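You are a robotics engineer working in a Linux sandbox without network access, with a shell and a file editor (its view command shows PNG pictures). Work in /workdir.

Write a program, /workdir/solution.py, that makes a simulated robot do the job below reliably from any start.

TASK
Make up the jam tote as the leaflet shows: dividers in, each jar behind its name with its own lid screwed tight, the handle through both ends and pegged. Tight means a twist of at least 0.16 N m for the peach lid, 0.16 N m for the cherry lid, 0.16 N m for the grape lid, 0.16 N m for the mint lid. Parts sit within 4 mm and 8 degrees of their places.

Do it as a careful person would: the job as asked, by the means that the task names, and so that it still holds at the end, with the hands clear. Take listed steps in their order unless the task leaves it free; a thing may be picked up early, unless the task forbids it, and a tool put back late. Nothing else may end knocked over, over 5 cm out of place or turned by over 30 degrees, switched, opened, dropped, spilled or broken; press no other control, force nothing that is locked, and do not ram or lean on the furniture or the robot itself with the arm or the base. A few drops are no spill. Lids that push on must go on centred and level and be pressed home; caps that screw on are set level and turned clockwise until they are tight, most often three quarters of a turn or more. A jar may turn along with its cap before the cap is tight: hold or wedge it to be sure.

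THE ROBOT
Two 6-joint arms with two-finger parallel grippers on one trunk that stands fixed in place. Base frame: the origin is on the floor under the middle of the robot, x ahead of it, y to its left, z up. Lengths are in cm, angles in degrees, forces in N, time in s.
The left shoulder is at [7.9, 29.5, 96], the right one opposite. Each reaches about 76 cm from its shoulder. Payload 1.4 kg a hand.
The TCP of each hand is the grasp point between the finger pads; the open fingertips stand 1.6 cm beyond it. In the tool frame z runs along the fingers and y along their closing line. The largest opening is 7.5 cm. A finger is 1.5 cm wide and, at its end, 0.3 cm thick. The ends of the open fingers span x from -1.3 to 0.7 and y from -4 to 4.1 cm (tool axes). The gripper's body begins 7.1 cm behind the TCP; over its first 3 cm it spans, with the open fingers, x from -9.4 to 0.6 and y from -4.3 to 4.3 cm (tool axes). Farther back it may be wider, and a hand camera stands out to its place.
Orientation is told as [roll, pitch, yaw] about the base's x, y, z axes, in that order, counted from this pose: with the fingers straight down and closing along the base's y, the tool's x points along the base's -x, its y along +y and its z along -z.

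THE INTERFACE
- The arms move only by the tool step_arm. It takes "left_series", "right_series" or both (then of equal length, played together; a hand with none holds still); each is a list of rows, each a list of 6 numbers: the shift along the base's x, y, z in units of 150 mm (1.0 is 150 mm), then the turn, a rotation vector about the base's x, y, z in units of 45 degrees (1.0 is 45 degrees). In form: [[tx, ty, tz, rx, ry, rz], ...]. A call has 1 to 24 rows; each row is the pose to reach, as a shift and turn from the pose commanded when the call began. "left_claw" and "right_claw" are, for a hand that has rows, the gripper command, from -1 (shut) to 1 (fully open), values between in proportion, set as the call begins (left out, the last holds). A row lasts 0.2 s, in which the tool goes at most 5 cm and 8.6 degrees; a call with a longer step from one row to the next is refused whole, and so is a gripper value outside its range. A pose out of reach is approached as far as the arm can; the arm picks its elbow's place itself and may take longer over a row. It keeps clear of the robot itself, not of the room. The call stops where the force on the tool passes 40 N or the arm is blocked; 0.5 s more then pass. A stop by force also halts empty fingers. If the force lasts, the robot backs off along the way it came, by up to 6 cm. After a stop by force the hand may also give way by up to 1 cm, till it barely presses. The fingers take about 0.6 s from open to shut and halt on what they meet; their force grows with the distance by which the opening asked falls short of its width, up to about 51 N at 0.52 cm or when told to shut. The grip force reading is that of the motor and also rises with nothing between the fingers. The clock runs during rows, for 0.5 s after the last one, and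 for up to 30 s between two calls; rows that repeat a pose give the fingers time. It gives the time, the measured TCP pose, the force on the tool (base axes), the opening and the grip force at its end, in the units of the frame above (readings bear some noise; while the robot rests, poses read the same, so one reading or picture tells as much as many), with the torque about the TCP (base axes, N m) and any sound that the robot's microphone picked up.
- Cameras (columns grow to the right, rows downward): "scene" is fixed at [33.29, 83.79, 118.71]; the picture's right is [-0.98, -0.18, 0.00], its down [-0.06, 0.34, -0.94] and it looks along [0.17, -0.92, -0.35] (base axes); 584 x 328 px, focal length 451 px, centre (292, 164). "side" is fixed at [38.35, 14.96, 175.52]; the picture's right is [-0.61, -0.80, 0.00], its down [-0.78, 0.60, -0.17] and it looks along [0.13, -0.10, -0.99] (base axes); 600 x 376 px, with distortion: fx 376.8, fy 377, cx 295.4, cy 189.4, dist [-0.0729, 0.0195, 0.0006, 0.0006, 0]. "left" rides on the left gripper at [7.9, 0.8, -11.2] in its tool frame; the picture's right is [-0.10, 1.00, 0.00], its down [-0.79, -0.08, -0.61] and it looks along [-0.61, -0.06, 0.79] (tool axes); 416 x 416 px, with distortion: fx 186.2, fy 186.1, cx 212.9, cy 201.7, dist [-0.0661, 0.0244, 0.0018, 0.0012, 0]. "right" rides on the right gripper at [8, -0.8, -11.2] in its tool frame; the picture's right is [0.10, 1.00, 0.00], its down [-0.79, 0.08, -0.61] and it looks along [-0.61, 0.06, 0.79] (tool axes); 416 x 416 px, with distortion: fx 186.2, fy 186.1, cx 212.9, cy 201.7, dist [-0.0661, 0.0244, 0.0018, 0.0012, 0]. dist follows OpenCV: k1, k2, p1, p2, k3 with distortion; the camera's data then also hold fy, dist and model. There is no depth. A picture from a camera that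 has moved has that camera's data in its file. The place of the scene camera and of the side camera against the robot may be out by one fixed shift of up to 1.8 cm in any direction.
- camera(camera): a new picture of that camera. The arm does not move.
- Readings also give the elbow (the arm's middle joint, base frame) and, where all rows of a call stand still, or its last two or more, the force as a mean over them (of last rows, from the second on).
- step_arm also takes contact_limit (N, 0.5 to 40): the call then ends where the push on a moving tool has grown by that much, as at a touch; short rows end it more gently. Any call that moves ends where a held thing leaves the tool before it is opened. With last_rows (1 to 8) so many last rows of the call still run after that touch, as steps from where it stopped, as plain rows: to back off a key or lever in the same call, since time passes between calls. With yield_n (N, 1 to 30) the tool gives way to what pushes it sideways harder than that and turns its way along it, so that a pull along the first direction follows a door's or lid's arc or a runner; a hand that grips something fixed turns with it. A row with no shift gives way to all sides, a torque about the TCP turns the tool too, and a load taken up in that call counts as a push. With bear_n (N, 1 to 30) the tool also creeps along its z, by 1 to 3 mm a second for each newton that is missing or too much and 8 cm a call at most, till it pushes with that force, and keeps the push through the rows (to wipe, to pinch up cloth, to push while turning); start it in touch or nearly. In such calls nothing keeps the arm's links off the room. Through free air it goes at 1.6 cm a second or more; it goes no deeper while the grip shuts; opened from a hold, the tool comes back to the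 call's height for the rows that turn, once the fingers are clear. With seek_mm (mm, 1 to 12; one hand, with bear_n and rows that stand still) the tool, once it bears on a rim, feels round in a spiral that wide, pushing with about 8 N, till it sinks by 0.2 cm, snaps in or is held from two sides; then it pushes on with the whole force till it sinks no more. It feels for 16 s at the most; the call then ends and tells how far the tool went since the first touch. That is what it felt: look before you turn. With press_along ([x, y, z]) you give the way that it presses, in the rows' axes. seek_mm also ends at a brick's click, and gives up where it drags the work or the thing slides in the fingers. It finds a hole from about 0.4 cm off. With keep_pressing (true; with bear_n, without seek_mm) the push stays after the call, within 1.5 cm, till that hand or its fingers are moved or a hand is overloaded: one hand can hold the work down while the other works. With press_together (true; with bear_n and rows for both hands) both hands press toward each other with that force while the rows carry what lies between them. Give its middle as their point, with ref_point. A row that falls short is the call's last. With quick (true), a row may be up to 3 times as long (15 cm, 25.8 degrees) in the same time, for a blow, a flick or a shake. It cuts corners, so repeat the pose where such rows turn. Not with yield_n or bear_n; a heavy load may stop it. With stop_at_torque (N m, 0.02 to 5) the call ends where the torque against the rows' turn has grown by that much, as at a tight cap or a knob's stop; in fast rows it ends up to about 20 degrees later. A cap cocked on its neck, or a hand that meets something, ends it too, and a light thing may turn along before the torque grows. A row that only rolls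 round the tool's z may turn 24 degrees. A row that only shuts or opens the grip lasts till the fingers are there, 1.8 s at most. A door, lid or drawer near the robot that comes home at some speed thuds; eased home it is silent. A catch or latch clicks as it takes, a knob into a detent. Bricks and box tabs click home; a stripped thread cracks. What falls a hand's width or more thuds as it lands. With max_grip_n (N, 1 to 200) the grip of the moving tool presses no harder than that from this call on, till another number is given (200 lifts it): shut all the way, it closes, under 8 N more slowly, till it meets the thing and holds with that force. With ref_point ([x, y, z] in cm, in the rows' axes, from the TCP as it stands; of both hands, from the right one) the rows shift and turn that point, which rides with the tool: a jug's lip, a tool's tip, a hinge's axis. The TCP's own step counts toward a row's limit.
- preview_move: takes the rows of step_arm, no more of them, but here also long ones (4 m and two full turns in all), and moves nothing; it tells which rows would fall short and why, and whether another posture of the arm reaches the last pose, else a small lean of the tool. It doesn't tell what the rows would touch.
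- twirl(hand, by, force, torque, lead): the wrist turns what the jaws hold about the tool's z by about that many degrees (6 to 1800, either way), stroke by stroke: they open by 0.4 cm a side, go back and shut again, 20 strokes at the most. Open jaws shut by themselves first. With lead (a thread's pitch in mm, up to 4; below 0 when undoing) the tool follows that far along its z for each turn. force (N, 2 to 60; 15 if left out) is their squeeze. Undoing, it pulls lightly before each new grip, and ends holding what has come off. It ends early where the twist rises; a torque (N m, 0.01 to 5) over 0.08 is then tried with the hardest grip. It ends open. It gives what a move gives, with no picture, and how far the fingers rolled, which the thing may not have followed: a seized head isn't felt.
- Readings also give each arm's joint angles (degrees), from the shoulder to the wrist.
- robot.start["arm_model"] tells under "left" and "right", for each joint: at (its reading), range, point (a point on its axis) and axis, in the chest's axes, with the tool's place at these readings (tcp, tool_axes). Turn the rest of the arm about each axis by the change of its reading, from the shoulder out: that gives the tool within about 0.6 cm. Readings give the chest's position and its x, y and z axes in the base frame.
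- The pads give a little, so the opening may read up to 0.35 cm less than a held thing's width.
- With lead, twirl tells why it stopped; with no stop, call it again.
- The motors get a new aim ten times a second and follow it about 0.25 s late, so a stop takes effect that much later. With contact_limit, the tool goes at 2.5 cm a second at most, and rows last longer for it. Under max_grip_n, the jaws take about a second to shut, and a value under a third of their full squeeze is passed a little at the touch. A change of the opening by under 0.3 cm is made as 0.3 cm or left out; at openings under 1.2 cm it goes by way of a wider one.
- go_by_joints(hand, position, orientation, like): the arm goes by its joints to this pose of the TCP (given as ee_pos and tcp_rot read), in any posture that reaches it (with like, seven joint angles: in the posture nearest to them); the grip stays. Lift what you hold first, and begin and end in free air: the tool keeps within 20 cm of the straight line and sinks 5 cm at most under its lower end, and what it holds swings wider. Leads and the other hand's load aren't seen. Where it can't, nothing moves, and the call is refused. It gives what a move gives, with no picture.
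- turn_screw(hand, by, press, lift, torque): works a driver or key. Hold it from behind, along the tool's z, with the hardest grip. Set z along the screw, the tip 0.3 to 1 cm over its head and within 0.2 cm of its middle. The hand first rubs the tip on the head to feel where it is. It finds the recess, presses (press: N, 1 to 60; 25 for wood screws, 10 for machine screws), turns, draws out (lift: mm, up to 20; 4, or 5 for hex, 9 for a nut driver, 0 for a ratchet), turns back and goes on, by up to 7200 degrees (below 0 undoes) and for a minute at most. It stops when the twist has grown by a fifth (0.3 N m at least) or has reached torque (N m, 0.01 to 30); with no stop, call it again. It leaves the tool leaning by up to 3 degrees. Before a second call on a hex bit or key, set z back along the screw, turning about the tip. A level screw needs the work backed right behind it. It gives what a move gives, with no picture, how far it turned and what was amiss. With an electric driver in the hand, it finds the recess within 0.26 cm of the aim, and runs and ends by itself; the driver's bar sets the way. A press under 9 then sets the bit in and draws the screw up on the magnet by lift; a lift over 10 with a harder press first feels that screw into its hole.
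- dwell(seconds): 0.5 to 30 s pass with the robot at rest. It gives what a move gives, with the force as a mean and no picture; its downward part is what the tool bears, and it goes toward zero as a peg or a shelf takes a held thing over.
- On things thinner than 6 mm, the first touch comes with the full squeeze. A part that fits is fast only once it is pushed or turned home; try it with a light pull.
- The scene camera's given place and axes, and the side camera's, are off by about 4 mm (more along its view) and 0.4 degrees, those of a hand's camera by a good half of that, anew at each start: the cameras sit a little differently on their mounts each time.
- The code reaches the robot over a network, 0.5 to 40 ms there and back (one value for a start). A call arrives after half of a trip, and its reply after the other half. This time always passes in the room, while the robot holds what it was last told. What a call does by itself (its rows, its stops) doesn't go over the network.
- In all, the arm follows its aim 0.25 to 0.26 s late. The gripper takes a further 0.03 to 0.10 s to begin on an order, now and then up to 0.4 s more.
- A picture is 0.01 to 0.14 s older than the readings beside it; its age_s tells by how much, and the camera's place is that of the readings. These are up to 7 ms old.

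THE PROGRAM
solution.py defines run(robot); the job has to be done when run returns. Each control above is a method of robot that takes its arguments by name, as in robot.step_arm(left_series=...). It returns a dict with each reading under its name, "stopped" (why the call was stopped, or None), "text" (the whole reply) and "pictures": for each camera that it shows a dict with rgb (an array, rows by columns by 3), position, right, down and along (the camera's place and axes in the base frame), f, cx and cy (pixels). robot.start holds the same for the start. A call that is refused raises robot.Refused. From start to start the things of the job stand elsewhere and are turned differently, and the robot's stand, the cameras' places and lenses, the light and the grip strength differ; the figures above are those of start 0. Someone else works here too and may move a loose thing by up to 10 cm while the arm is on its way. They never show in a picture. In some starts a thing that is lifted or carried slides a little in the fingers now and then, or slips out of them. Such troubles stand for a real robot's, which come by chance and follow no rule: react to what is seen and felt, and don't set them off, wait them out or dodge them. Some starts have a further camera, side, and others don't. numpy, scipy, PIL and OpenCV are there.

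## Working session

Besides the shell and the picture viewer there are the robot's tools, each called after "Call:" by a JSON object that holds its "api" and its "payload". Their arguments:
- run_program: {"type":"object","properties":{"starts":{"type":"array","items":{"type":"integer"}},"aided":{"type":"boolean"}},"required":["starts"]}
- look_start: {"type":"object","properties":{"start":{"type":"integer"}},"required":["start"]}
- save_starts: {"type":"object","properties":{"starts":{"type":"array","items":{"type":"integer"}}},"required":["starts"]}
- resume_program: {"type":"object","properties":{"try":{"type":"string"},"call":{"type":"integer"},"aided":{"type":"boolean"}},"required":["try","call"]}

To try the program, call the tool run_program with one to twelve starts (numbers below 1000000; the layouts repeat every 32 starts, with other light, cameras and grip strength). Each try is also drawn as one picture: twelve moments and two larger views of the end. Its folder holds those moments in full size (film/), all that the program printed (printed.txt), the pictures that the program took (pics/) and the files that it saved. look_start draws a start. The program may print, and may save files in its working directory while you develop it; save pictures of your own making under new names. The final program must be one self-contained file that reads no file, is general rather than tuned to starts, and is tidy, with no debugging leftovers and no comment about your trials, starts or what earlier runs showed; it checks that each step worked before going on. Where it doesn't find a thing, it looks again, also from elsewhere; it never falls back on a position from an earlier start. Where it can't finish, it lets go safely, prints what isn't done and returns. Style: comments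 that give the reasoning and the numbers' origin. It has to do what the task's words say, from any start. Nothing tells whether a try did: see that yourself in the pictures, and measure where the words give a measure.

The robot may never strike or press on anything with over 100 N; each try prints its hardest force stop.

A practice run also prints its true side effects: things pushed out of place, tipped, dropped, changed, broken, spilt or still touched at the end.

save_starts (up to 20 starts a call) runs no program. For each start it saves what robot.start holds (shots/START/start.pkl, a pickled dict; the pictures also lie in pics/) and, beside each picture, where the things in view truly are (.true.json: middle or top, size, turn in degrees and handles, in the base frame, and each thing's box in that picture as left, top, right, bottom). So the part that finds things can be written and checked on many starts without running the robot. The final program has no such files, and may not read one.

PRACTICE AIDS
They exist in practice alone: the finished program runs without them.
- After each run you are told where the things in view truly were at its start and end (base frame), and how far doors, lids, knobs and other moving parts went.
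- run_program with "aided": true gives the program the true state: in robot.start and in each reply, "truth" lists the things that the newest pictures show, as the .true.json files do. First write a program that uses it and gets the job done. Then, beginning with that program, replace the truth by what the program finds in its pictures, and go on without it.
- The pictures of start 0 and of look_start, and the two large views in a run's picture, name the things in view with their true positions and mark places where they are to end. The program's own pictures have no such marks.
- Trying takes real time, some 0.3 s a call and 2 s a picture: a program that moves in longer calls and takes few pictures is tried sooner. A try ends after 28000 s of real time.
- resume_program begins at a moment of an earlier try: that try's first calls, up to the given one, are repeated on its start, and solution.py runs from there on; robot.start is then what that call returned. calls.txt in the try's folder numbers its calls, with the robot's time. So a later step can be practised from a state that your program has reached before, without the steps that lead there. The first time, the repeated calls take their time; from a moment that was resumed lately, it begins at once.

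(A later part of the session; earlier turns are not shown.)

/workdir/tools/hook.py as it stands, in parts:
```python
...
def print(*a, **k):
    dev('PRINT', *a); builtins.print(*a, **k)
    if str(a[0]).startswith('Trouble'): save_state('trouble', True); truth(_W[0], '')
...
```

View /workdir/tmp/a.png

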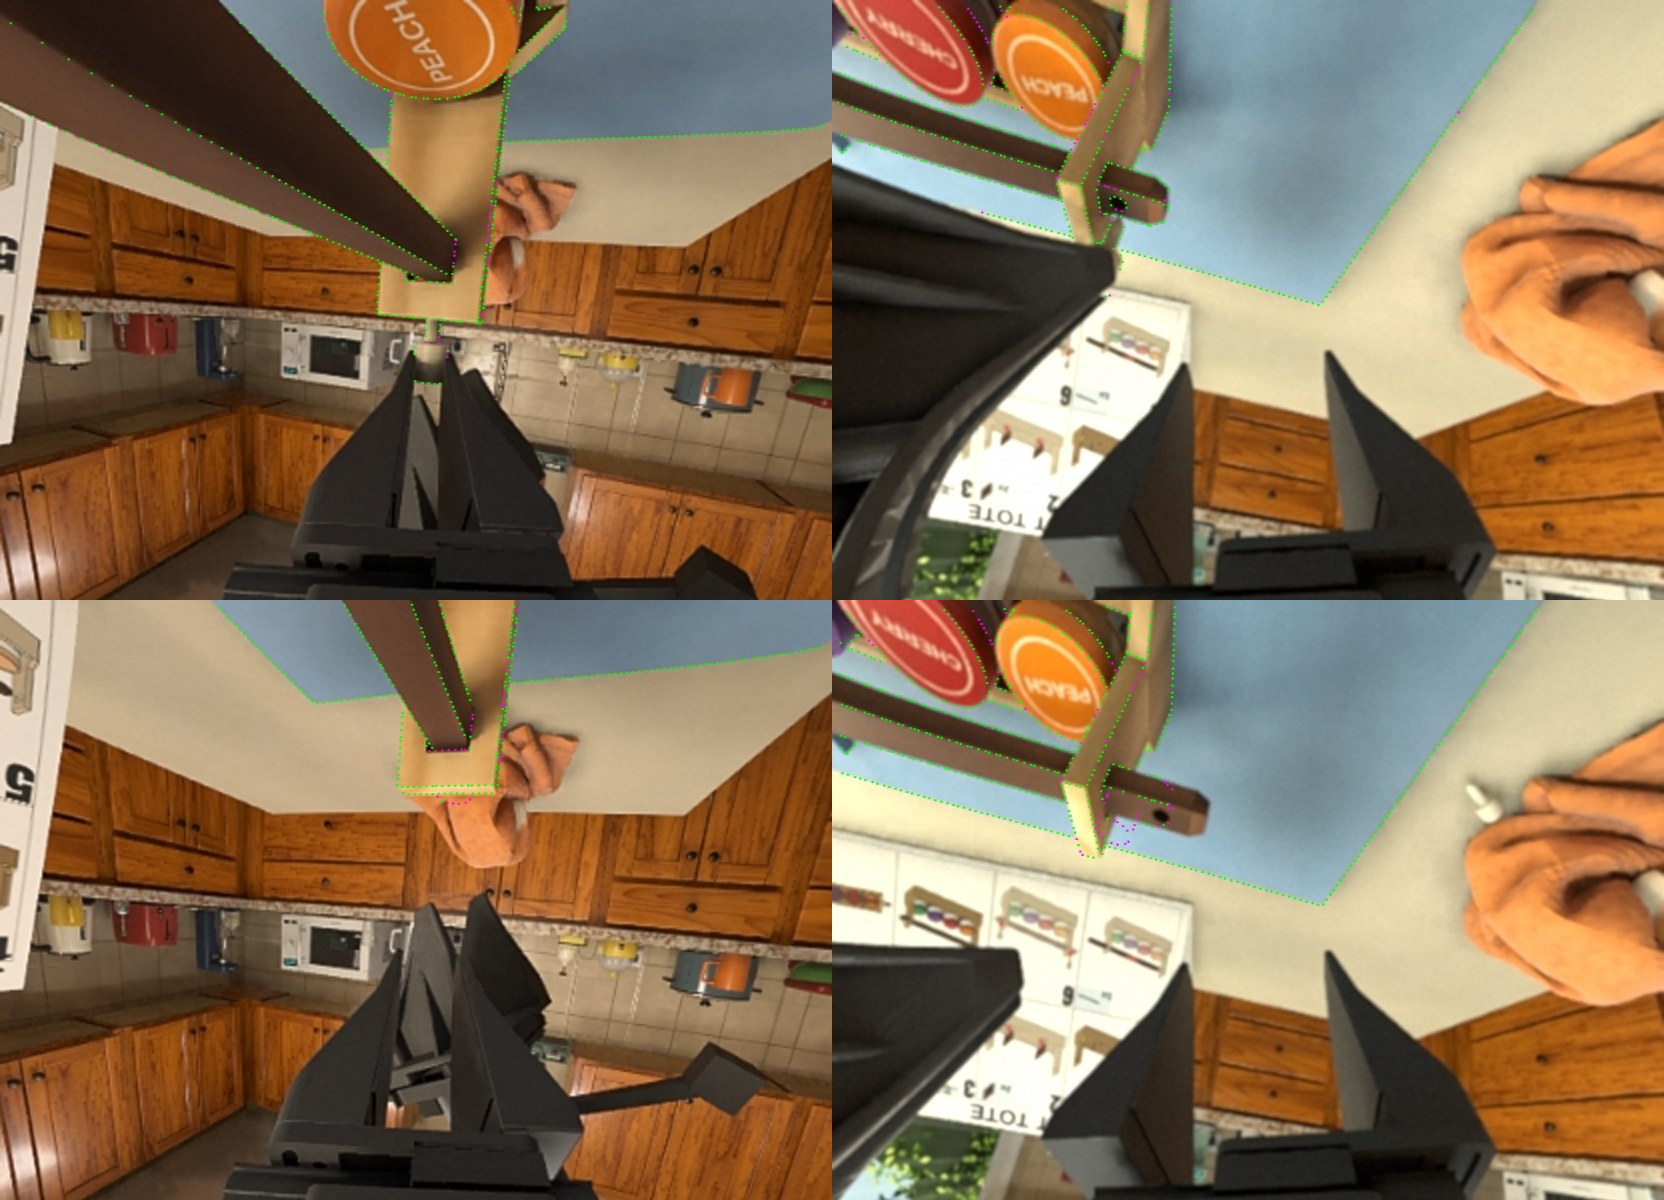

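```bash
cd /workdir
n=$(grep -n "STATE peg-the-handles-left" runs/034_start105/dev.txt | cut -d: -f1); tail -n +$((n+1)) runs/034_start105/dev.txt | grep -v "STATE\|TRUTH" | cut -c1-200 | head -24; grep TRUTH runs/034_start105/dev.txt | grep -o "^\[[0-9]*\]\|handle peg[^;]*;" | tr '\n' ' ' | cut -c1-700; echo; n=$(grep -n "STATE put-the-handle" runs/034_start110/dev.txt | cut -d: -f1); tail -n +$((n+1)) runs/034_start110/dev.txt | grep -v "STATE\|TRUTH" | cut -c1-200 | head -12;  grep TRUTH runs/034_start110/dev.txt | grep -o "^\[[0-9]*\]\|handle peg[^;]*;" | tr '\n' ' ' | cut -c1-500; grep -B8 -m1 "cannot find the peg" runs/034_start110/dev.txt | cut -c1-150
```

```text
[914] travel calls 1 0.0s right at [-7.38 -8.31  5.24] course -2 tilt 45 q [ 27. -57. 101.   7.  20.  23.] err [ 0.05 -0.11  0.04]
[915] look True 0.3s r 0.85/992 [ 0.01 -0.03  0.01] | peg 0.61/8 [-0.    0.03 -0.35  0.    0.01  0.  ]
[916] travel calls 1 0.0s left at [-26.47  35.9   26.2 ] course -8 tilt 15 q [   6. -103.   94.   82.    4.   11.] err [ 0.04 -0.08 -0.07]
[917] look True 0.2s r 0.85/989 [-0.01  0.01 -0.01]
[918] look True 0.2s r 0.86/991 [-0. -0.  0.]
[919] travel calls 1 0.0s right at [-24.24 -28.06  26.2 ] course 12 tilt 15 q [ -4. -94.  88.  85.  -4. -14.] err [ 0.15 -0.14  0.01]
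[921] travel calls 2 0.0s left at [-7.79 14.4   8.17] course -45 tilt 34 q [-16. -47.  69.  51.  32.  17.] err [-0.05 -0.07 -0.01]
[922] look True 0.1s l 0.87/484 [-0.02  0.01  0.05]
[922] pick TROUBLE the peg was moved
[922] PRINT Trouble (peg the handle's right end): the peg was moved
[924] travel calls 1 0.0s left at [-5.34  1.64 12.37] course -22 tilt 47 q [-35. -56.  81.  15.  -1. -19.] err [0.12 0.   0.05]
[925] look True 0.3s l 0.84/1514 [-0.04 -0.03 -0.  ] | tote 0.85/819 [ 0.04  0.04  0.02  0.09 -0.1   0.09]
[925] recover calls 3 0.5s 
[926] travel calls 1 0.0s right at [-6.63 -8.28  7.74] course 1 tilt 45 q [ 26. -60.  99.  11.  18.  21.] err [0.08 0.04 0.03]
[927] look True 0.2s r 0.84/1328 [-0.01  0.03  0.02] | peg 0.88/25 [ 0.   -0.01 -0.02 -0.    0.01 -0.  ]
[929] look True 0.2s r 0.72/882 [ 0.03 -0.04 -0.03] | peg 0.00/0 [0. 0. 0. 0. 0. 0.]
[929] pick TROUBLE the fingers do not get round the peg
[929] PRINT Trouble (peg the handle's right end): the fingers do not get round the peg
[931] travel calls 1 0.0s right at [ -7.05 -11.24  13.37] course 13 tilt 51 q [ 15. -72. 108.   5.  -6.  13.] err [-0.05 -0.02 -0.13]
[932] look True 0.2s r 0.80/1205 [ 0.06 -0.01  0.03] | tote 0.81/615 [ 0.04  0.04 -0.01  0.09 -0.06  0.26]
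[932] recover calls 3 0.5s 
[933] travel calls 1 0.0s right at [-6.63 -8.26  7.74] course 1 tilt 45 q [ 27. -60.  99.  11.  18.  20.] err [ 0.28  0.03 -0.01]
[934] look True 0.2s r 0.83/1325 [-0.02  0.03  0.03] | peg 0.89/25 [ 0.   -0.02 -0.02 -0.    0.02 -0.01]
[936] look True 0.2s r 0.74/890 [-0.02 -0.05 -0.02] | peg 0.00/0 [0. 0. 0. 0. 0. 0.]
[385] handle peg [48.7, -7.1, 75.4] yaw -91.0 tilt 90; handle peg [48.7, -12.3, 75.5] yaw -91.0 tilt 90; [879] handle peg [43.9, 4.2, 77.5] yaw -24.0 tilt 90; handle peg [48.7, -12.3, 75.5] yaw -91.0 tilt 90; [922] handle peg [55.7, 8.0, 85.8] yaw 143.0 tilt 0; handle peg [48.7, -12.3, 75.5] yaw -91.0 tilt 90; [929] handle peg [55.7, 8.0, 85.8] yaw 143.0 tilt 0; handle peg [48.7, -12.3, 75.5] yaw -91.0 tilt 90; [936] handle peg [55.7, 8.0, 85.8] yaw 143.0 tilt 0; handle peg [48.7, -12.3, 75.5] yaw -91.0 tilt 90; [943] handle peg [55.7, 8.0, 85.8] yaw 143.0 tilt 0; handle peg [48.7, -12.3, 75.5] yaw -91.0 tilt 90; [950] handle peg [55.7, 8.0, 85.8] yaw 143.0 tilt 0; handle peg [48.7, -12.3, 7

[866] travel calls 2 0.1s right at [-7.29 -0.58  5.25] course 44 tilt 44 q [ 33. -49.  86.   9.  -7.  -7.] err [-0.17  0.08 -0.07]
[867] look True 0.3s r 0.79/1398 [0.01 0.03 0.  ] | peg 0.78/25 [-0.    0.   -0.   -0.01  0.01 -0.01]
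[869] look True 0.2s r 0.75/847 [-0.05 -0.02 -0.03] | peg 1.00/2 [-0. -0.  0.  0. -0. -0.]
[869] pick TROUBLE the fingers do not get round the peg
[869] PRINT Trouble (peg the handle's left end): the fingers do not get round the peg
[871] travel calls 1 0.0s right at [-6.72 -2.84 13.25] course 47 tilt 48 q [ 29. -60.  86.  18. -14. -11.] err [ 0.04 -0.02  0.03]
[872] look True 0.3s r 0.81/1582 [ 0.02 -0.01  0.02] | tote 0.83/749 [-0.03 -0.03 -0.02  0.09 -0.04 -0.24]
[872] recover calls 3 0.6s 
[873] travel calls 1 0.0s right at [-7.31 -0.57  5.25] course 44 tilt 44 q [ 33. -49.  86.  10.  -7.  -7.] err [-0.15 -0.   -0.17]
[874] look True 0.3s r 0.78/1405 [ 0.    0.01 -0.02] | peg 0.86/24 [ 0.02 -0.02  0.03 -0.01  0.01 -0.01]
[876] look True 0.2s r 0.75/851 [-0.02  0.02 -0.02] | peg 0.99/3 [-0.  0. -0. -0.  0.  0.]
[876] pick TROUBLE the fingers do not get round the peg
[398] handle peg [48.2, -0.1, 75.5] yaw 134.0 tilt 90; handle peg [45.5, -7.2, 76.6] yaw -90.0 tilt 0; [426] handle peg [48.2, -0.1, 75.5] yaw 134.0 tilt 90; handle peg [45.5, -7.2, 76.6] yaw -90.0 tilt 0; [869] handle peg [48.2, -0.1, 75.5] yaw 134.0 tilt 90; handle peg [45.5, -7.2, 76.6] yaw -90.0 tilt 0; [876] handle peg [48.2, -0.1, 75.5] yaw 134.0 tilt 90; handle peg [45.5, -7.2, 76.6] yaw -90.0 tilt 0; [883] handle peg [48.2, -0.1, 75.5] yaw 134.0 tilt 90; handle peg [45.5, -7.2, 76.6] yaw
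[390] look True 0.2s l 0.81/453 [0.06 0.02 0.06]
[391] travel calls 1 0.0s right at [-25.2 -32.   26.2] course 10 tilt 15 q [ -2. -97.  90.  84.  -3. -12.] err [0.01 0.06 0.02]
[392] travel calls 1 0.1s left at [-1.97  0.29  9.36] course -83 tilt 24 q [-37. -34.  43.  57.  -5.  49.] err [0.12 0.22 0.08]
[393] look True 0.2s l 0.77/1110 [0.01 0.04 0.03]
[394] travel calls 1 0.1s left at [-11.    21.83   7.91] course -87 tilt 3 q [-16. -55.  80.  63.   4.  71.] err [ 0.06  0.16 -0.01]
[395] look True 0.1s l 0.88/319 [-0.02 -0.05 -0.06]
[397] travel calls 2 0.0s right at [-12.93 -24.34   9.35] course -8 tilt 17 q [  6. -65.  93.  47.  -6.  16.] err [ 0.07 -0.04  0.01]
[398] look True 0.2s r 0.80/976 [ 0.01  0.01 -0.  ]
[398] PRINT Trouble (screw the mint lid tight): cannot find the peg
```

```bash
cd /workdir
cat > tools/lids.py <<'EOF'
import sys,re,glob
for f in sorted(glob.glob('/workdir/runs/%s_start*/dev.txt'%sys.argv[1])):
    cur=None; out={}
    for l in open(f):
        m=re.match(r'\[(\d+)\] turner (\w+) (\w+) (\d+) (\S+) (\S+)',l)
        if m: cur=out.setdefault(m[2],dict(h=m[3][0]+m[4]+' arc%d'%(float(m[5])-float(m[6])),r=[],n0=int(m[1]),stop=0,c=0))
        m=re.match(r'\[(\d+)\] stroke total (\d+) \+ (\d+) z (\S+) .*REL (\S+) (\S+)',l)
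        if m: cur['r'].append((int(m[2]),int(m[3]),float(m[5]),float(m[6]))); cur['n1']=int(m[1])
        if 'STOPPED' in l and cur: cur['stop']+=1
        if 'centred' in l: cur['c']+=1
    for k,v in out.items():
        r=v['r']
        if not r: continue
        tot=[r[0][0]]
        for a,b in zip(r,r[1:]): tot.append(tot[-1]-((b[2]-a[2]+180)%360-180))
        run=[t for t,x in zip(tot,r) if x[1]==0]
        print(f.split('/')[-2][-3:],k[:2],v['h'],'n',len(r),'st',v['stop'],'c',v['c'],'run',[(x[0],round(t)) for t,x in zip(tot,r) if x[1]==0][-3:],'hard',[(x[1],round(t-run[-1])) for t,x in zip(tot,r) if x[1]])
EOF
python3 tools/lids.py 034 | sed 's/, /,/g'
```

```text
100 pe r45 arc27 n 15 st 0 c 4 run [(306,258),(334,261),(362,262)] hard [(22,5),(45,11)]
100 mi l55 arc22 n 20 st 5 c 1 run [(295,258),(318,257),(340,261)] hard [(7,0),(13,-1),(23,1),(30,0),(39,1)]
100 gr l55 arc67 n 8 st 0 c 0 run [(271,260),(337,281),(405,280)] hard [(22,0),(44,7)]
100 ch r40 arc40 n 11 st 0 c 4 run [(280,263),(320,268),(361,267)] hard [(22,2),(44,10)]
101 pe r45 arc25 n 16 st 0 c 4 run [(303,270),(329,270),(354,271)] hard [(22,7),(44,8)]
101 mi l55 arc22 n 21 st 5 c 4 run [(316,258),(339,261),(361,262)] hard [(9,1),(16,0),(24,1),(32,4),(40,5)]
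101 gr l55 arc70 n 7 st 0 c 0 run [(210,205),(280,257),(349,264)] hard [(22,7),(44,7)]
101 ch r40 arc40 n 11 st 0 c 1 run [(281,262),(321,264),(361,263)] hard [(22,8),(44,12)]
102 pe r45 arc27 n 15 st 0 c 4 run [(306,265),(334,266),(362,266)] hard [(22,7),(45,8)]
102 mi l55 arc20 n 23 st 6 c 1 run [(303,255),(323,257),(343,258)] hard [(7,0),(15,1),(21,0),(28,1),(35,2),(42,2)]
102 gr l55 arc70 n 7 st 0 c 0 run [(212,208),(281,262),(351,273)] hard [(22,2),(45,1)]
102 ch r40 arc40 n 11 st 0 c 1 run [(282,264),(322,265),(362,266)] hard [(22,7),(44,7)]
103 pe r50 arc27 n 15 st 0 c 4 run [(306,266),(334,267),(362,267)] hard [(22,7),(45,11)]
103 mi l55 arc22 n 20 st 5 c 1 run [(295,259),(318,260),(340,265)] hard [(9,0),(17,-1),(25,0),(33,0),(43,0)]
103 gr l60 arc70 n 7 st 0 c 0 run [(211,207),(280,260),(350,265)] hard [(22,10),(44,12)]
103 ch r40 arc37 n 12 st 0 c 2 run [(302,268),(339,271),(377,273)] hard [(23,8),(44,8)]
104 pe r50 arc25 n 16 st 0 c 2 run [(304,266),(328,266),(353,266)] hard [(23,8),(45,11)]
105 pe r50 arc25 n 16 st 0 c 4 run [(306,263),(331,264),(356,265)] hard [(23,7),(45,14)]
105 mi l55 arc20 n 22 st 5 c 0 run [(305,254),(325,257),(345,259)] hard [(7,0),(14,1),(22,3),(30,3),(37,4)]
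105 gr l50 arc55 n 9 st 1 c 0 run [(276,259),(330,271),(385,275)] hard [(20,0),(43,1)]
105 ch r40 arc35 n 12 st 0 c 1 run [(281,263),(316,266),(351,269)] hard [(22,12),(45,12)]
106 pe r45 arc22 n 17 st 0 c 4 run [(294,263),(317,266),(340,266)] hard [(22,9),(45,12)]
106 mi r45 arc22 n 18 st 0 c 4 run [(316,261),(338,261),(360,261)] hard [(23,7),(45,8)]
106 gr r25 arc60 n 12 st 0 c 2 run [(243,257),(303,257),(361,257)] hard [(22,3),(44,7)]
106 ch r40 arc45 n 10 st 0 c 0 run [(272,259),(316,265),(361,265)] hard [(23,12),(44,11)]
107 pe r45 arc27 n 15 st 0 c 4 run [(303,263),(330,263),(358,265)] hard [(21,9),(43,14)]
107 mi l55 arc20 n 23 st 6 c 0 run [(301,254),(321,258),(341,261)] hard [(8,1),(14,1),(20,1),(27,1),(35,1),(41,3)]
107 gr l50 arc70 n 7 st 0 c 0 run [(211,204),(280,261),(350,272)] hard [(22,3),(45,8)]
107 ch r40 arc37 n 12 st 0 c 1 run [(301,258),(339,262),(377,263)] hard [(22,3),(44,10)]
109 pe l45 arc12 n 30 st 0 c 4 run [(322,251),(334,258),(346,265)] hard [(20,1),(41,6)]
109 mi l45 arc27 n 16 st 1 c 1 run [(304,261),(331,261),(358,261)] hard [(22,5),(32,5),(54,6)]
109 gr l45 arc50 n 9 st 0 c 0 run [(250,245),(301,261),(351,262)] hard [(22,3),(43,2)]
109 ch l30 arc50 n 9 st 0 c 0 run [(250,245),(300,257),(350,260)] hard [(21,4),(43,4)]
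110 pe r55 arc25 n 16 st 0 c 1 run [(301,266),(327,266),(352,266)] hard [(22,6),(44,7)]
110 mi l45 arc25 n 19 st 5 c 0 run [(301,255),(326,258),(351,258)] hard [(11,1),(19,1),(28,3),(36,5),(43,6)]
110 gr l50 arc70 n 7 st 0 c 0 run [(211,195),(280,253),(350,265)] hard [(22,3),(44,9)]
110 ch r40 arc40 n 11 st 0 c 0 run [(282,254),(323,261),(363,263)] hard [(22,7),(45,10)]
```

```bash
cd /workdir; wc -l src/*.py; cat src/10_math.py src/20_shapes.py src/30_things.py
```

```text
   106 src/10_math.py
   139 src/20_shapes.py
   121 src/30_things.py
   283 src/40_vision.py
   100 src/50_kinematics.py
   270 src/60_arm.py
   261 src/70_world.py
   151 src/75_paths.py
   117 src/80_looking.py
   336 src/85_handling.py
   163 src/87_lids.py
   149 src/88_handle.py
   125 src/90_job.py
  2321 total
import collections
import itertools

import cv2
import numpy as np
from scipy.spatial.distance import cdist
from scipy.spatial.transform import Rotation

# ---------------------------------------------------------------- poses
# Lengths are in cm. A pose is a 4 x 4 matrix; a twist is (shift, rotation vector in radians).

EX, EY, EZ = np.eye(3)
FINGERS_DOWN = np.diag([-1.0, 1.0, -1.0])  # the tool's axes at roll = pitch = yaw = 0
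DEG = np.pi / 180


def unit(v):
    v = np.asarray(v, float)
    return v / (np.linalg.norm(v, axis=-1, keepdims=True) + 1e-12)


def norm(v):
    return float(np.linalg.norm(v))


def turn(axis, degrees):
    """Rotation matrix about a unit axis."""
    x, y, z = axis
    c, s = np.cos(degrees * DEG), np.sin(degrees * DEG)
    k = 1 - c
    return np.array([[c + x * x * k, x * y * k - z * s, x * z * k + y * s],
                     [y * x * k + z * s, c + y * y * k, y * z * k - x * s],
                     [z * x * k - y * s, z * y * k + x * s, c + z * z * k]])


def exp_rot(v):
    return turn(unit(v), norm(v) / DEG)


def log_rot(R):
    v = np.array([R[2, 1] - R[1, 2], R[0, 2] - R[2, 0], R[1, 0] - R[0, 1]]) / 2
    s, c = norm(v), (np.trace(R) - 1) / 2
    if s < 1e-6:
        return v if c > 0 else Rotation.from_matrix(R).as_rotvec()
    return v / s * np.arctan2(s, c)


def pose(p=(0, 0, 0), R=None):
    T = np.eye(4)
    T[:3, 3] = p
    if R is not None:
        T[:3, :3] = R
    return T


def inv(T):
    return pose(-T[:3, :3].T @ T[:3, 3], T[:3, :3].T)


def apply(T, points):
    return np.asarray(points, float) @ T[:3, :3].T + T[:3, 3]


def shifted(T, shift):
    return pose(shift) @ T


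def about(point, R):
    """The motion that turns by R about a point."""
    return pose(point - R @ point, R)


def twist(A, B):
    """The twist that takes pose A to pose B."""
    return np.r_[B[:3, 3] - A[:3, 3], log_rot(B[:3, :3] @ A[:3, :3].T)]


def twisted(T, x):
    return pose(T[:3, 3] + x[:3], exp_rot(x[3:]) @ T[:3, :3])


def square(R):
    """The rotation nearest to a matrix of rounded figures."""
    u, _, v = np.linalg.svd(R)
    return u @ v


def angle(a, b):
    return float(np.arccos(np.clip(unit(a) @ unit(b), -1, 1))) / DEG


def heading(v):
    return float(np.arctan2(v[1], v[0])) / DEG


def wrap(degrees, period=360):
    return (degrees + period / 2) % period - period / 2


def align(a, b):
    """The smallest rotation that takes direction a to direction b."""
    return turn(unit(np.cross(a, b)), angle(a, b))


def flat(x, y, yaw=0.0, z=0.0):
    return pose((x, y, z), turn(EZ, yaw))


# ---------------------------------------------------------------- shapes
# Every thing is modelled as a few convex solids. They serve to predict the edges that a camera
# sees, to tell what hides what, and to keep the arm clear.

# Colours as (log red/green, log blue/green), which light and shade change little.
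COLOURS = {"board": (-0.24, 0.27), "wood": (0.24, -0.48), "walnut": (0.40, -0.17),
           "peg": (0.08, -0.17), "table": (0.04, -0.12), "grey": (0.02, 0.02),
           "peach": (0.52, -0.80), "cherry": (1.10, 0.05), "grape": (0.42, 0.78),
           "mint": (-0.62, -0.55), "peach jam": (0.48, -0.95), "cherry jam": (0.95, 0.05),
           "grape jam": (0.32, 0.50), "mint jam": (-0.45, -0.85), "unknown": (0, 0)}
MATERIAL = {name: i for i, name in enumerate(COLOURS)}
CHROMA = np.array(list(COLOURS.values()), np.float32)
UNKNOWN = MATERIAL["unknown"]
EDGE_STEP = 0.12  # between edge samples: under 2 px at the nearest working distance


class Shape:
    def __init__(self):
        self.solids, self.points, self.tangents, self.cones, self.corners = [], [], [], [], []

    def line(self, a, b):
        n = max(1, int(norm(b - a) / EDGE_STEP + 0.37))
        self.points.append(a + np.outer((np.arange(n) + 0.5) / n, b - a))
        self.tangents.append(np.tile(unit(b - a), (n, 1)))

    def loft(self, A, B, material, edges=True):
        """The convex solid between two outlines with equally many corners."""
        A, B = np.array(A, float), np.array(B, float)
        A1, B1 = np.roll(A, -1, 0), np.roll(B, -1, 0)
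        normals = unit(np.vstack([np.cross(A, A1).sum(0), np.cross(B, B1).sum(0),
                                  np.cross(B1 - A, B - A1)]))
        corners = np.vstack([A, B])
        on_face = np.vstack([A[:1], B[:1], A])
        normals *= np.sign(((on_face - corners.mean(0)) * normals).sum(1))[:, None]
        self.solids.append((normals, (corners @ normals.T).max(0), MATERIAL[material]))
        self.corners.append(corners)
        if edges:
            for a, b in zip(np.vstack([A, B, A]), np.vstack([A1, B1, B])):
                self.line(a, b)
        return self

    def box(self, x, y, z, material, edges=True):
        ring = [(x[0], y[0]), (x[1], y[0]), (x[1], y[1]), (x[0], y[1])]
        return self.loft(*[[(a, b, c) for a, b in ring] for c in z], material, edges)

    def plate(self, outline, y, material, edges=True):
        """An outline in x and z, extruded along y."""
        return self.loft(*[[(a, b, c) for a, c in outline] for b in y], material, edges)

    def circle(self, radius, z, at=(0, 0)):
        a = np.linspace(0, 2 * np.pi, int(2 * np.pi * radius / EDGE_STEP + 0.37), endpoint=False)
        self.points.append(np.c_[at[0] + radius * np.cos(a), at[1] + radius * np.sin(a), np.full_like(a, z)])
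        self.tangents.append(np.c_[-np.sin(a), np.cos(a), 0 * a])

    def lathe(self, profile, material, edges=True, at=(0, 0)):
        """A round solid about z from (radius, z) pairs."""
        a = np.arange(24) * np.pi / 12
        ring = lambda r, z: np.c_[at[0] + r * np.cos(a), at[1] + r * np.sin(a), np.full(24, z)]
        for low, high in zip(profile, profile[1:]):
            self.loft(ring(*low), ring(*high), material, False)
            if edges:
                self.cones.append(low + high)
        for r, z in profile if edges else ():
            self.circle(r, z)
        return self

    def done(self):
        most = max(len(s[1]) for s in self.solids)
        self.normals = np.array([np.resize(s[0], (most, 3)) for s in self.solids], np.float32)
        self.offsets = np.array([np.resize(s[1], most) for s in self.solids], np.float32)
        self.materials = np.array([s[2] for s in self.solids])
        self.points = np.vstack(self.points + [np.zeros((0, 3))])
        self.tangents = np.vstack(self.tangents + [np.zeros((0, 3))])
        self.low = np.array([c.min(0) for c in self.corners])
        self.high = np.array([c.max(0) for c in self.corners])
        self.middle = (self.low.min(0) + self.high.max(0)) / 2
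        self.radius = norm(self.high.max(0) - self.middle)
        return self

    def edges(self, eye):
        """Edge samples and their directions, with the outlines of round solids as seen from eye."""
        points, tangents = [self.points], [self.tangents]
        for r0, z0, r1, z1 in self.cones:
            touch = (r0 + (r1 - r0) / (z1 - z0) * (eye[2] - z0)) / (np.hypot(*eye[:2]) + 1e-9)
            n = max(1, int((z1 - z0) / EDGE_STEP + 0.37))
            for side in (-1, 1) if abs(touch) < 1 else ():
                a = np.arctan2(eye[1], eye[0]) + side * np.arccos(touch)
                out = np.array([np.cos(a), np.sin(a), 0])
                low, high = r0 * out + z0 * EZ, r1 * out + z1 * EZ
                points.append(low + np.outer((np.arange(n) + 0.5) / n, high - low))
                tangents.append(np.tile(unit(high - low), (n, 1)))
        return np.vstack(points), np.vstack(tangents)

    def cast(self, eye, rays):
        """For rays from eye: the distance to the first hit (inf for none), its material and normal."""
        far = np.full(len(rays), np.inf)
        material, normal = np.full(len(rays), UNKNOWN), np.zeros((len(rays), 3))
        rays = rays.astype(np.float32)
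        for normals, offsets, kind, low, high in zip(self.normals, self.offsets, self.materials,
                                                     self.low, self.high):
            to, size = (low + high) / 2 - eye, norm(high - low) / 2
            slack = to @ to - size * size
            near = np.flatnonzero(rays @ to > np.sqrt(slack)) if slack > 0 else np.arange(len(rays))
            if not len(near):
                continue
            slope = rays[near] @ normals.T
            slope[np.abs(slope) < 1e-9] = 1e-9
            t = (offsets - normals @ eye).astype(np.float32) / slope
            entries = np.where(slope < 0, t, -np.inf)
            face = entries.argmax(1)
            entry = entries[np.arange(len(near)), face]
            hit = (entry > 0) & (entry < np.where(slope > 0, t, np.inf).min(1)) & (entry < far[near])
            k = near[hit]
            far[k], material[k], normal[k] = entry[hit], kind, normals[face[hit]]
        return far, material, normal

    def distance(self, points, reach):
        """How far points lie outside the shape, a little short of the truth off its corners.
        Points farther off than their reach may read as infinitely far."""
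        far = np.full(len(points), np.inf)
        near = np.flatnonzero(box_distance(points, self.low.min(0), self.high.max(0)) < reach)
        for normals, offsets, low, high in zip(self.normals, self.offsets, self.low, self.high) if len(near) else ():
            boxed = box_distance(points[near], low, high)
            close = boxed < reach[near]
            k = near[close]
            far[k] = np.minimum(far[k], np.maximum((points[k] @ normals.T - offsets).max(1), boxed[close]))
        return far


def box_distance(points, low, high):
    out = np.maximum(low - points, points - high)
    beyond = np.maximum(out, 0)
    return np.sqrt((beyond * beyond).sum(1)) + np.minimum(out.max(1), 0)


def pm(half):
    return -half, half


# ---------------------------------------------------------------- the kit
# Sizes were measured in close-up pictures. Each part's origin is the middle of its underside
# (the bar's is its centre); the tote's long side is its y, and its names face -x.

FLAVOURS = ("peach", "cherry", "grape", "mint")  # along the name plates, from +y to -y
CELL_Y = dict(zip(FLAVOURS, (7.95, 2.65, -2.65, -7.95)))
SLOT_Y = (5.3, -5.3)
FLOOR_Z, WALL_Z, POST_Z = 0.6, 3.8, 12.6
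POST_IN, POST_OUT = 10.4, 11.2
HOLE_Z = 10.7  # middle of the posts' holes, which are 0.1 wider than the bar on each side
BAR_HALF = np.array([0.7, 13.7, 0.6])
PEG_Y = 11.95  # the bar's peg holes
JAR_R, JAR_H, LID_R, LID_H = 2.2, 5.2, 2.3, 1.2
HEAD_R, SHAFT_R, SHAFT_H, PEG_H = 0.65, 0.25, 1.8, 3.3
LID_REST, LID_SEAT = 4.6, 4.3  # a lid's underside above the jar's foot: set on, and screwed home
PEG_Z = BAR_HALF[2] - SHAFT_H  # a peg's tip below the bar's axis, when its head rests on the bar
DIVIDER_HALF, DIVIDER_T, DIVIDER_H = 2.8, 0.4, 3.2


def tote_shape():
    s = Shape().box(pm(2.45), pm(POST_IN), (0, FLOOR_Z), "wood")
    s.box(pm(2.45), pm(0.2), (FLOOR_Z, WALL_Z), "wood")
    for k in (-1, 1):
        end = (k * POST_IN, k * POST_OUT)
        s.plate([(-3.25, 0), (3.25, 0), (3.25, WALL_Z), (1.8, 5), (-1.8, 5), (-3.25, WALL_Z)], end, "wood")
        for z in ((5, HOLE_Z - 0.7), (HOLE_Z + 0.7, POST_Z)):
            s.box(pm(1.8), end, z, "wood")
        for x in ((-1.8, -0.8), (0.8, 1.8)):
            s.box(x, end, (HOLE_Z - 0.7, HOLE_Z + 0.7), "wood")
        s.box((k * 2.88, k * 3.25), pm(POST_IN), (0, WALL_Z), "wood")
        for y in ((-POST_IN, -5.6), pm(5.0), (5.6, POST_IN)):  # the slots lie between these
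            s.box((k * 2.45, k * 2.88), y, (FLOOR_Z, WALL_Z), "wood")
    for flavour, y in zip(FLAVOURS, (7.8, 2.6, -2.6, -7.8)):
        s.box((-3.26, -3.25), (y - 2.35, y + 2.35), (0.87, 3.06), flavour)
    return s.done()


def board_shape():
    """The board, origin on its top, with the peg block, the divider stands and the bar's rests."""
    s = Shape().box(pm(16.93), pm(26.43), (-0.8, 0), "board")
    s.box((-11.7, -9.3), (-9.6, -2.4), (0, 2.0), "wood")
    for y, k in itertools.product((2.5, 7.5), (-1, 1)):
        s.box((-12.5, -8.5), (y + k * 0.42, y + k * 0.8), (0, 0.97), "board")
    for y in (-12.5, 4.5):
        s.box((9.8, 13.2), (y - 0.5, y + 0.5), (0, 1.2), "board")
    return s.done()


def bar_shape():
    ring = lambda w, y, h: [(-w, y, -h), (w, y, -h), (w, y, h), (-w, y, h)]
    w, tip, h = BAR_HALF
    s = Shape().loft(ring(w, 0.55 - tip, h), ring(w, tip - 0.55, h), "walnut")
    for k in (-1, 1):
        s.loft(ring(w, k * (tip - 0.55), h), ring(w - 0.2, k * tip, h - 0.2), "walnut")
        for z in (-h, h):
            s.lathe([(0.34, z - 0.003), (0.34, z + 0.003)], "unknown", False, (0, k * PEG_Y))
            s.circle(0.34, z, (0, k * PEG_Y))
    return s.done()


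def jar_shape(flavour):
    """What shows of a jar: the glass is too faint, so the jam inside and the label's borders."""
    s = Shape().lathe([(1.86, 0.4), (1.99, 0.8), (1.99, 3.35), (1.65, 4.42)], flavour + " jam")
    s.lathe([(JAR_R, 1.45), (JAR_R, 2.75)], "unknown", False)
    s.circle(JAR_R, 1.45)
    s.circle(JAR_R, 2.75)
    return s.done()


TOTE, BOARD, BAR = tote_shape(), board_shape(), bar_shape()
DIVIDER = Shape().box(pm(DIVIDER_HALF), pm(DIVIDER_T / 2), (0, DIVIDER_H), "walnut").done()
PEG = Shape().lathe([(SHAFT_R, 0), (SHAFT_R, SHAFT_H)], "peg").lathe([(0.645, SHAFT_H), (0.645, 3.23)], "peg").done()
JARS = {f: jar_shape(f) for f in FLAVOURS}
GLASS = Shape().lathe([(JAR_R, 0), (JAR_R, 3.65), (1.95, 4.2), (1.95, JAR_H)], "unknown").done()
LIDS = {f: Shape().lathe([(2.26, 0), (2.26, LID_H)], f).done() for f in FLAVOURS}

# ---------------------------------------------------------------- the gripper
# A finger's sections, measured with the other hand's camera: tool z, back edge x, and the inner
# and outer face's y beyond the pad. Its front edge, toward the camera, is straight.

FINGER_FRONT = 0.63
FINGER_SECTIONS = np.array([(1.45, -0.48, 0.0, 0.31), (0.2, -1.62, 0.0, 0.53), (-1.2, -2.87, 0.08, 0.76),
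                            (-2.8, -4.29, 0.17, 1.41), (-4.3, -6.01, 0.26, 2.03), (-5.5, -8.67, 0.33, 2.51)])
WIDEST = 7.5


def finger_shape(k):
    s = Shape()
    rings = [[(back, k * inner, z), (FINGER_FRONT, k * inner, z), (FINGER_FRONT, k * outer, z), (back, k * outer, z)]
             for z, back, inner, outer in FINGER_SECTIONS]
    for a, b in zip(rings, rings[1:]):
        s.loft(a, b, "grey")
    return s.done()


def finger_balls():
    """Balls (x, y, z, radius) that fill the finger on the +y side; points mark its edges."""
    balls = []
    for z in (1.55, 1.2, 0.8, 0.4, 0.0, -0.5, -1.1, -1.8, -2.6, -3.5, -4.5, -5.5, -6.4):
        back, inner, outer = (np.interp(-z, -FINGER_SECTIONS[:, 0], c) for c in FINGER_SECTIONS.T[1:])
        r = (outer - inner) / 2 * (z < 1.5)
        n = int((FINGER_FRONT - back - 2 * r) / (0.3 + r)) + 2
        balls += [(x, (inner + outer) / 2, z, r) for x in np.linspace(back + r, FINGER_FRONT - r, n)]
        balls += [(x, outer, z, 0) for x in (back, FINGER_FRONT)]
    return np.array(balls)


FINGERS = {k: finger_shape(k) for k in (-1, 1)}
PALM = Shape().box((-9.4, 0.8), pm(6.5), (-9, -5.52), "grey").box((-7.4, -1.4), pm(3), (-20, -9), "grey").done()
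FINGER_BALLS = finger_balls()
# The body (as the robot's description gives it), its motor, and the camera on its stalk.
BODY_BALLS = np.array([(x, y, -8.4, 1.9) for x in np.linspace(-8, -0.8, 4) for y in np.linspace(-3.1, 3.1, 4)]
                      + [(-4.4, 0, z, 3.3) for z in (-11, -14, -17)]
                      + [(x, 0, -11 - 0.2 * x, 1.0) for x in (0, 2, 4, 6)] + [(9.6, 0, -12.7, 2.4)])


def hand_balls(gap):
    finger = FINGER_BALLS + (0, gap / 2, 0, 0)
    return np.vstack([finger, finger * (1, -1, 1, 1), BODY_BALLS])
```

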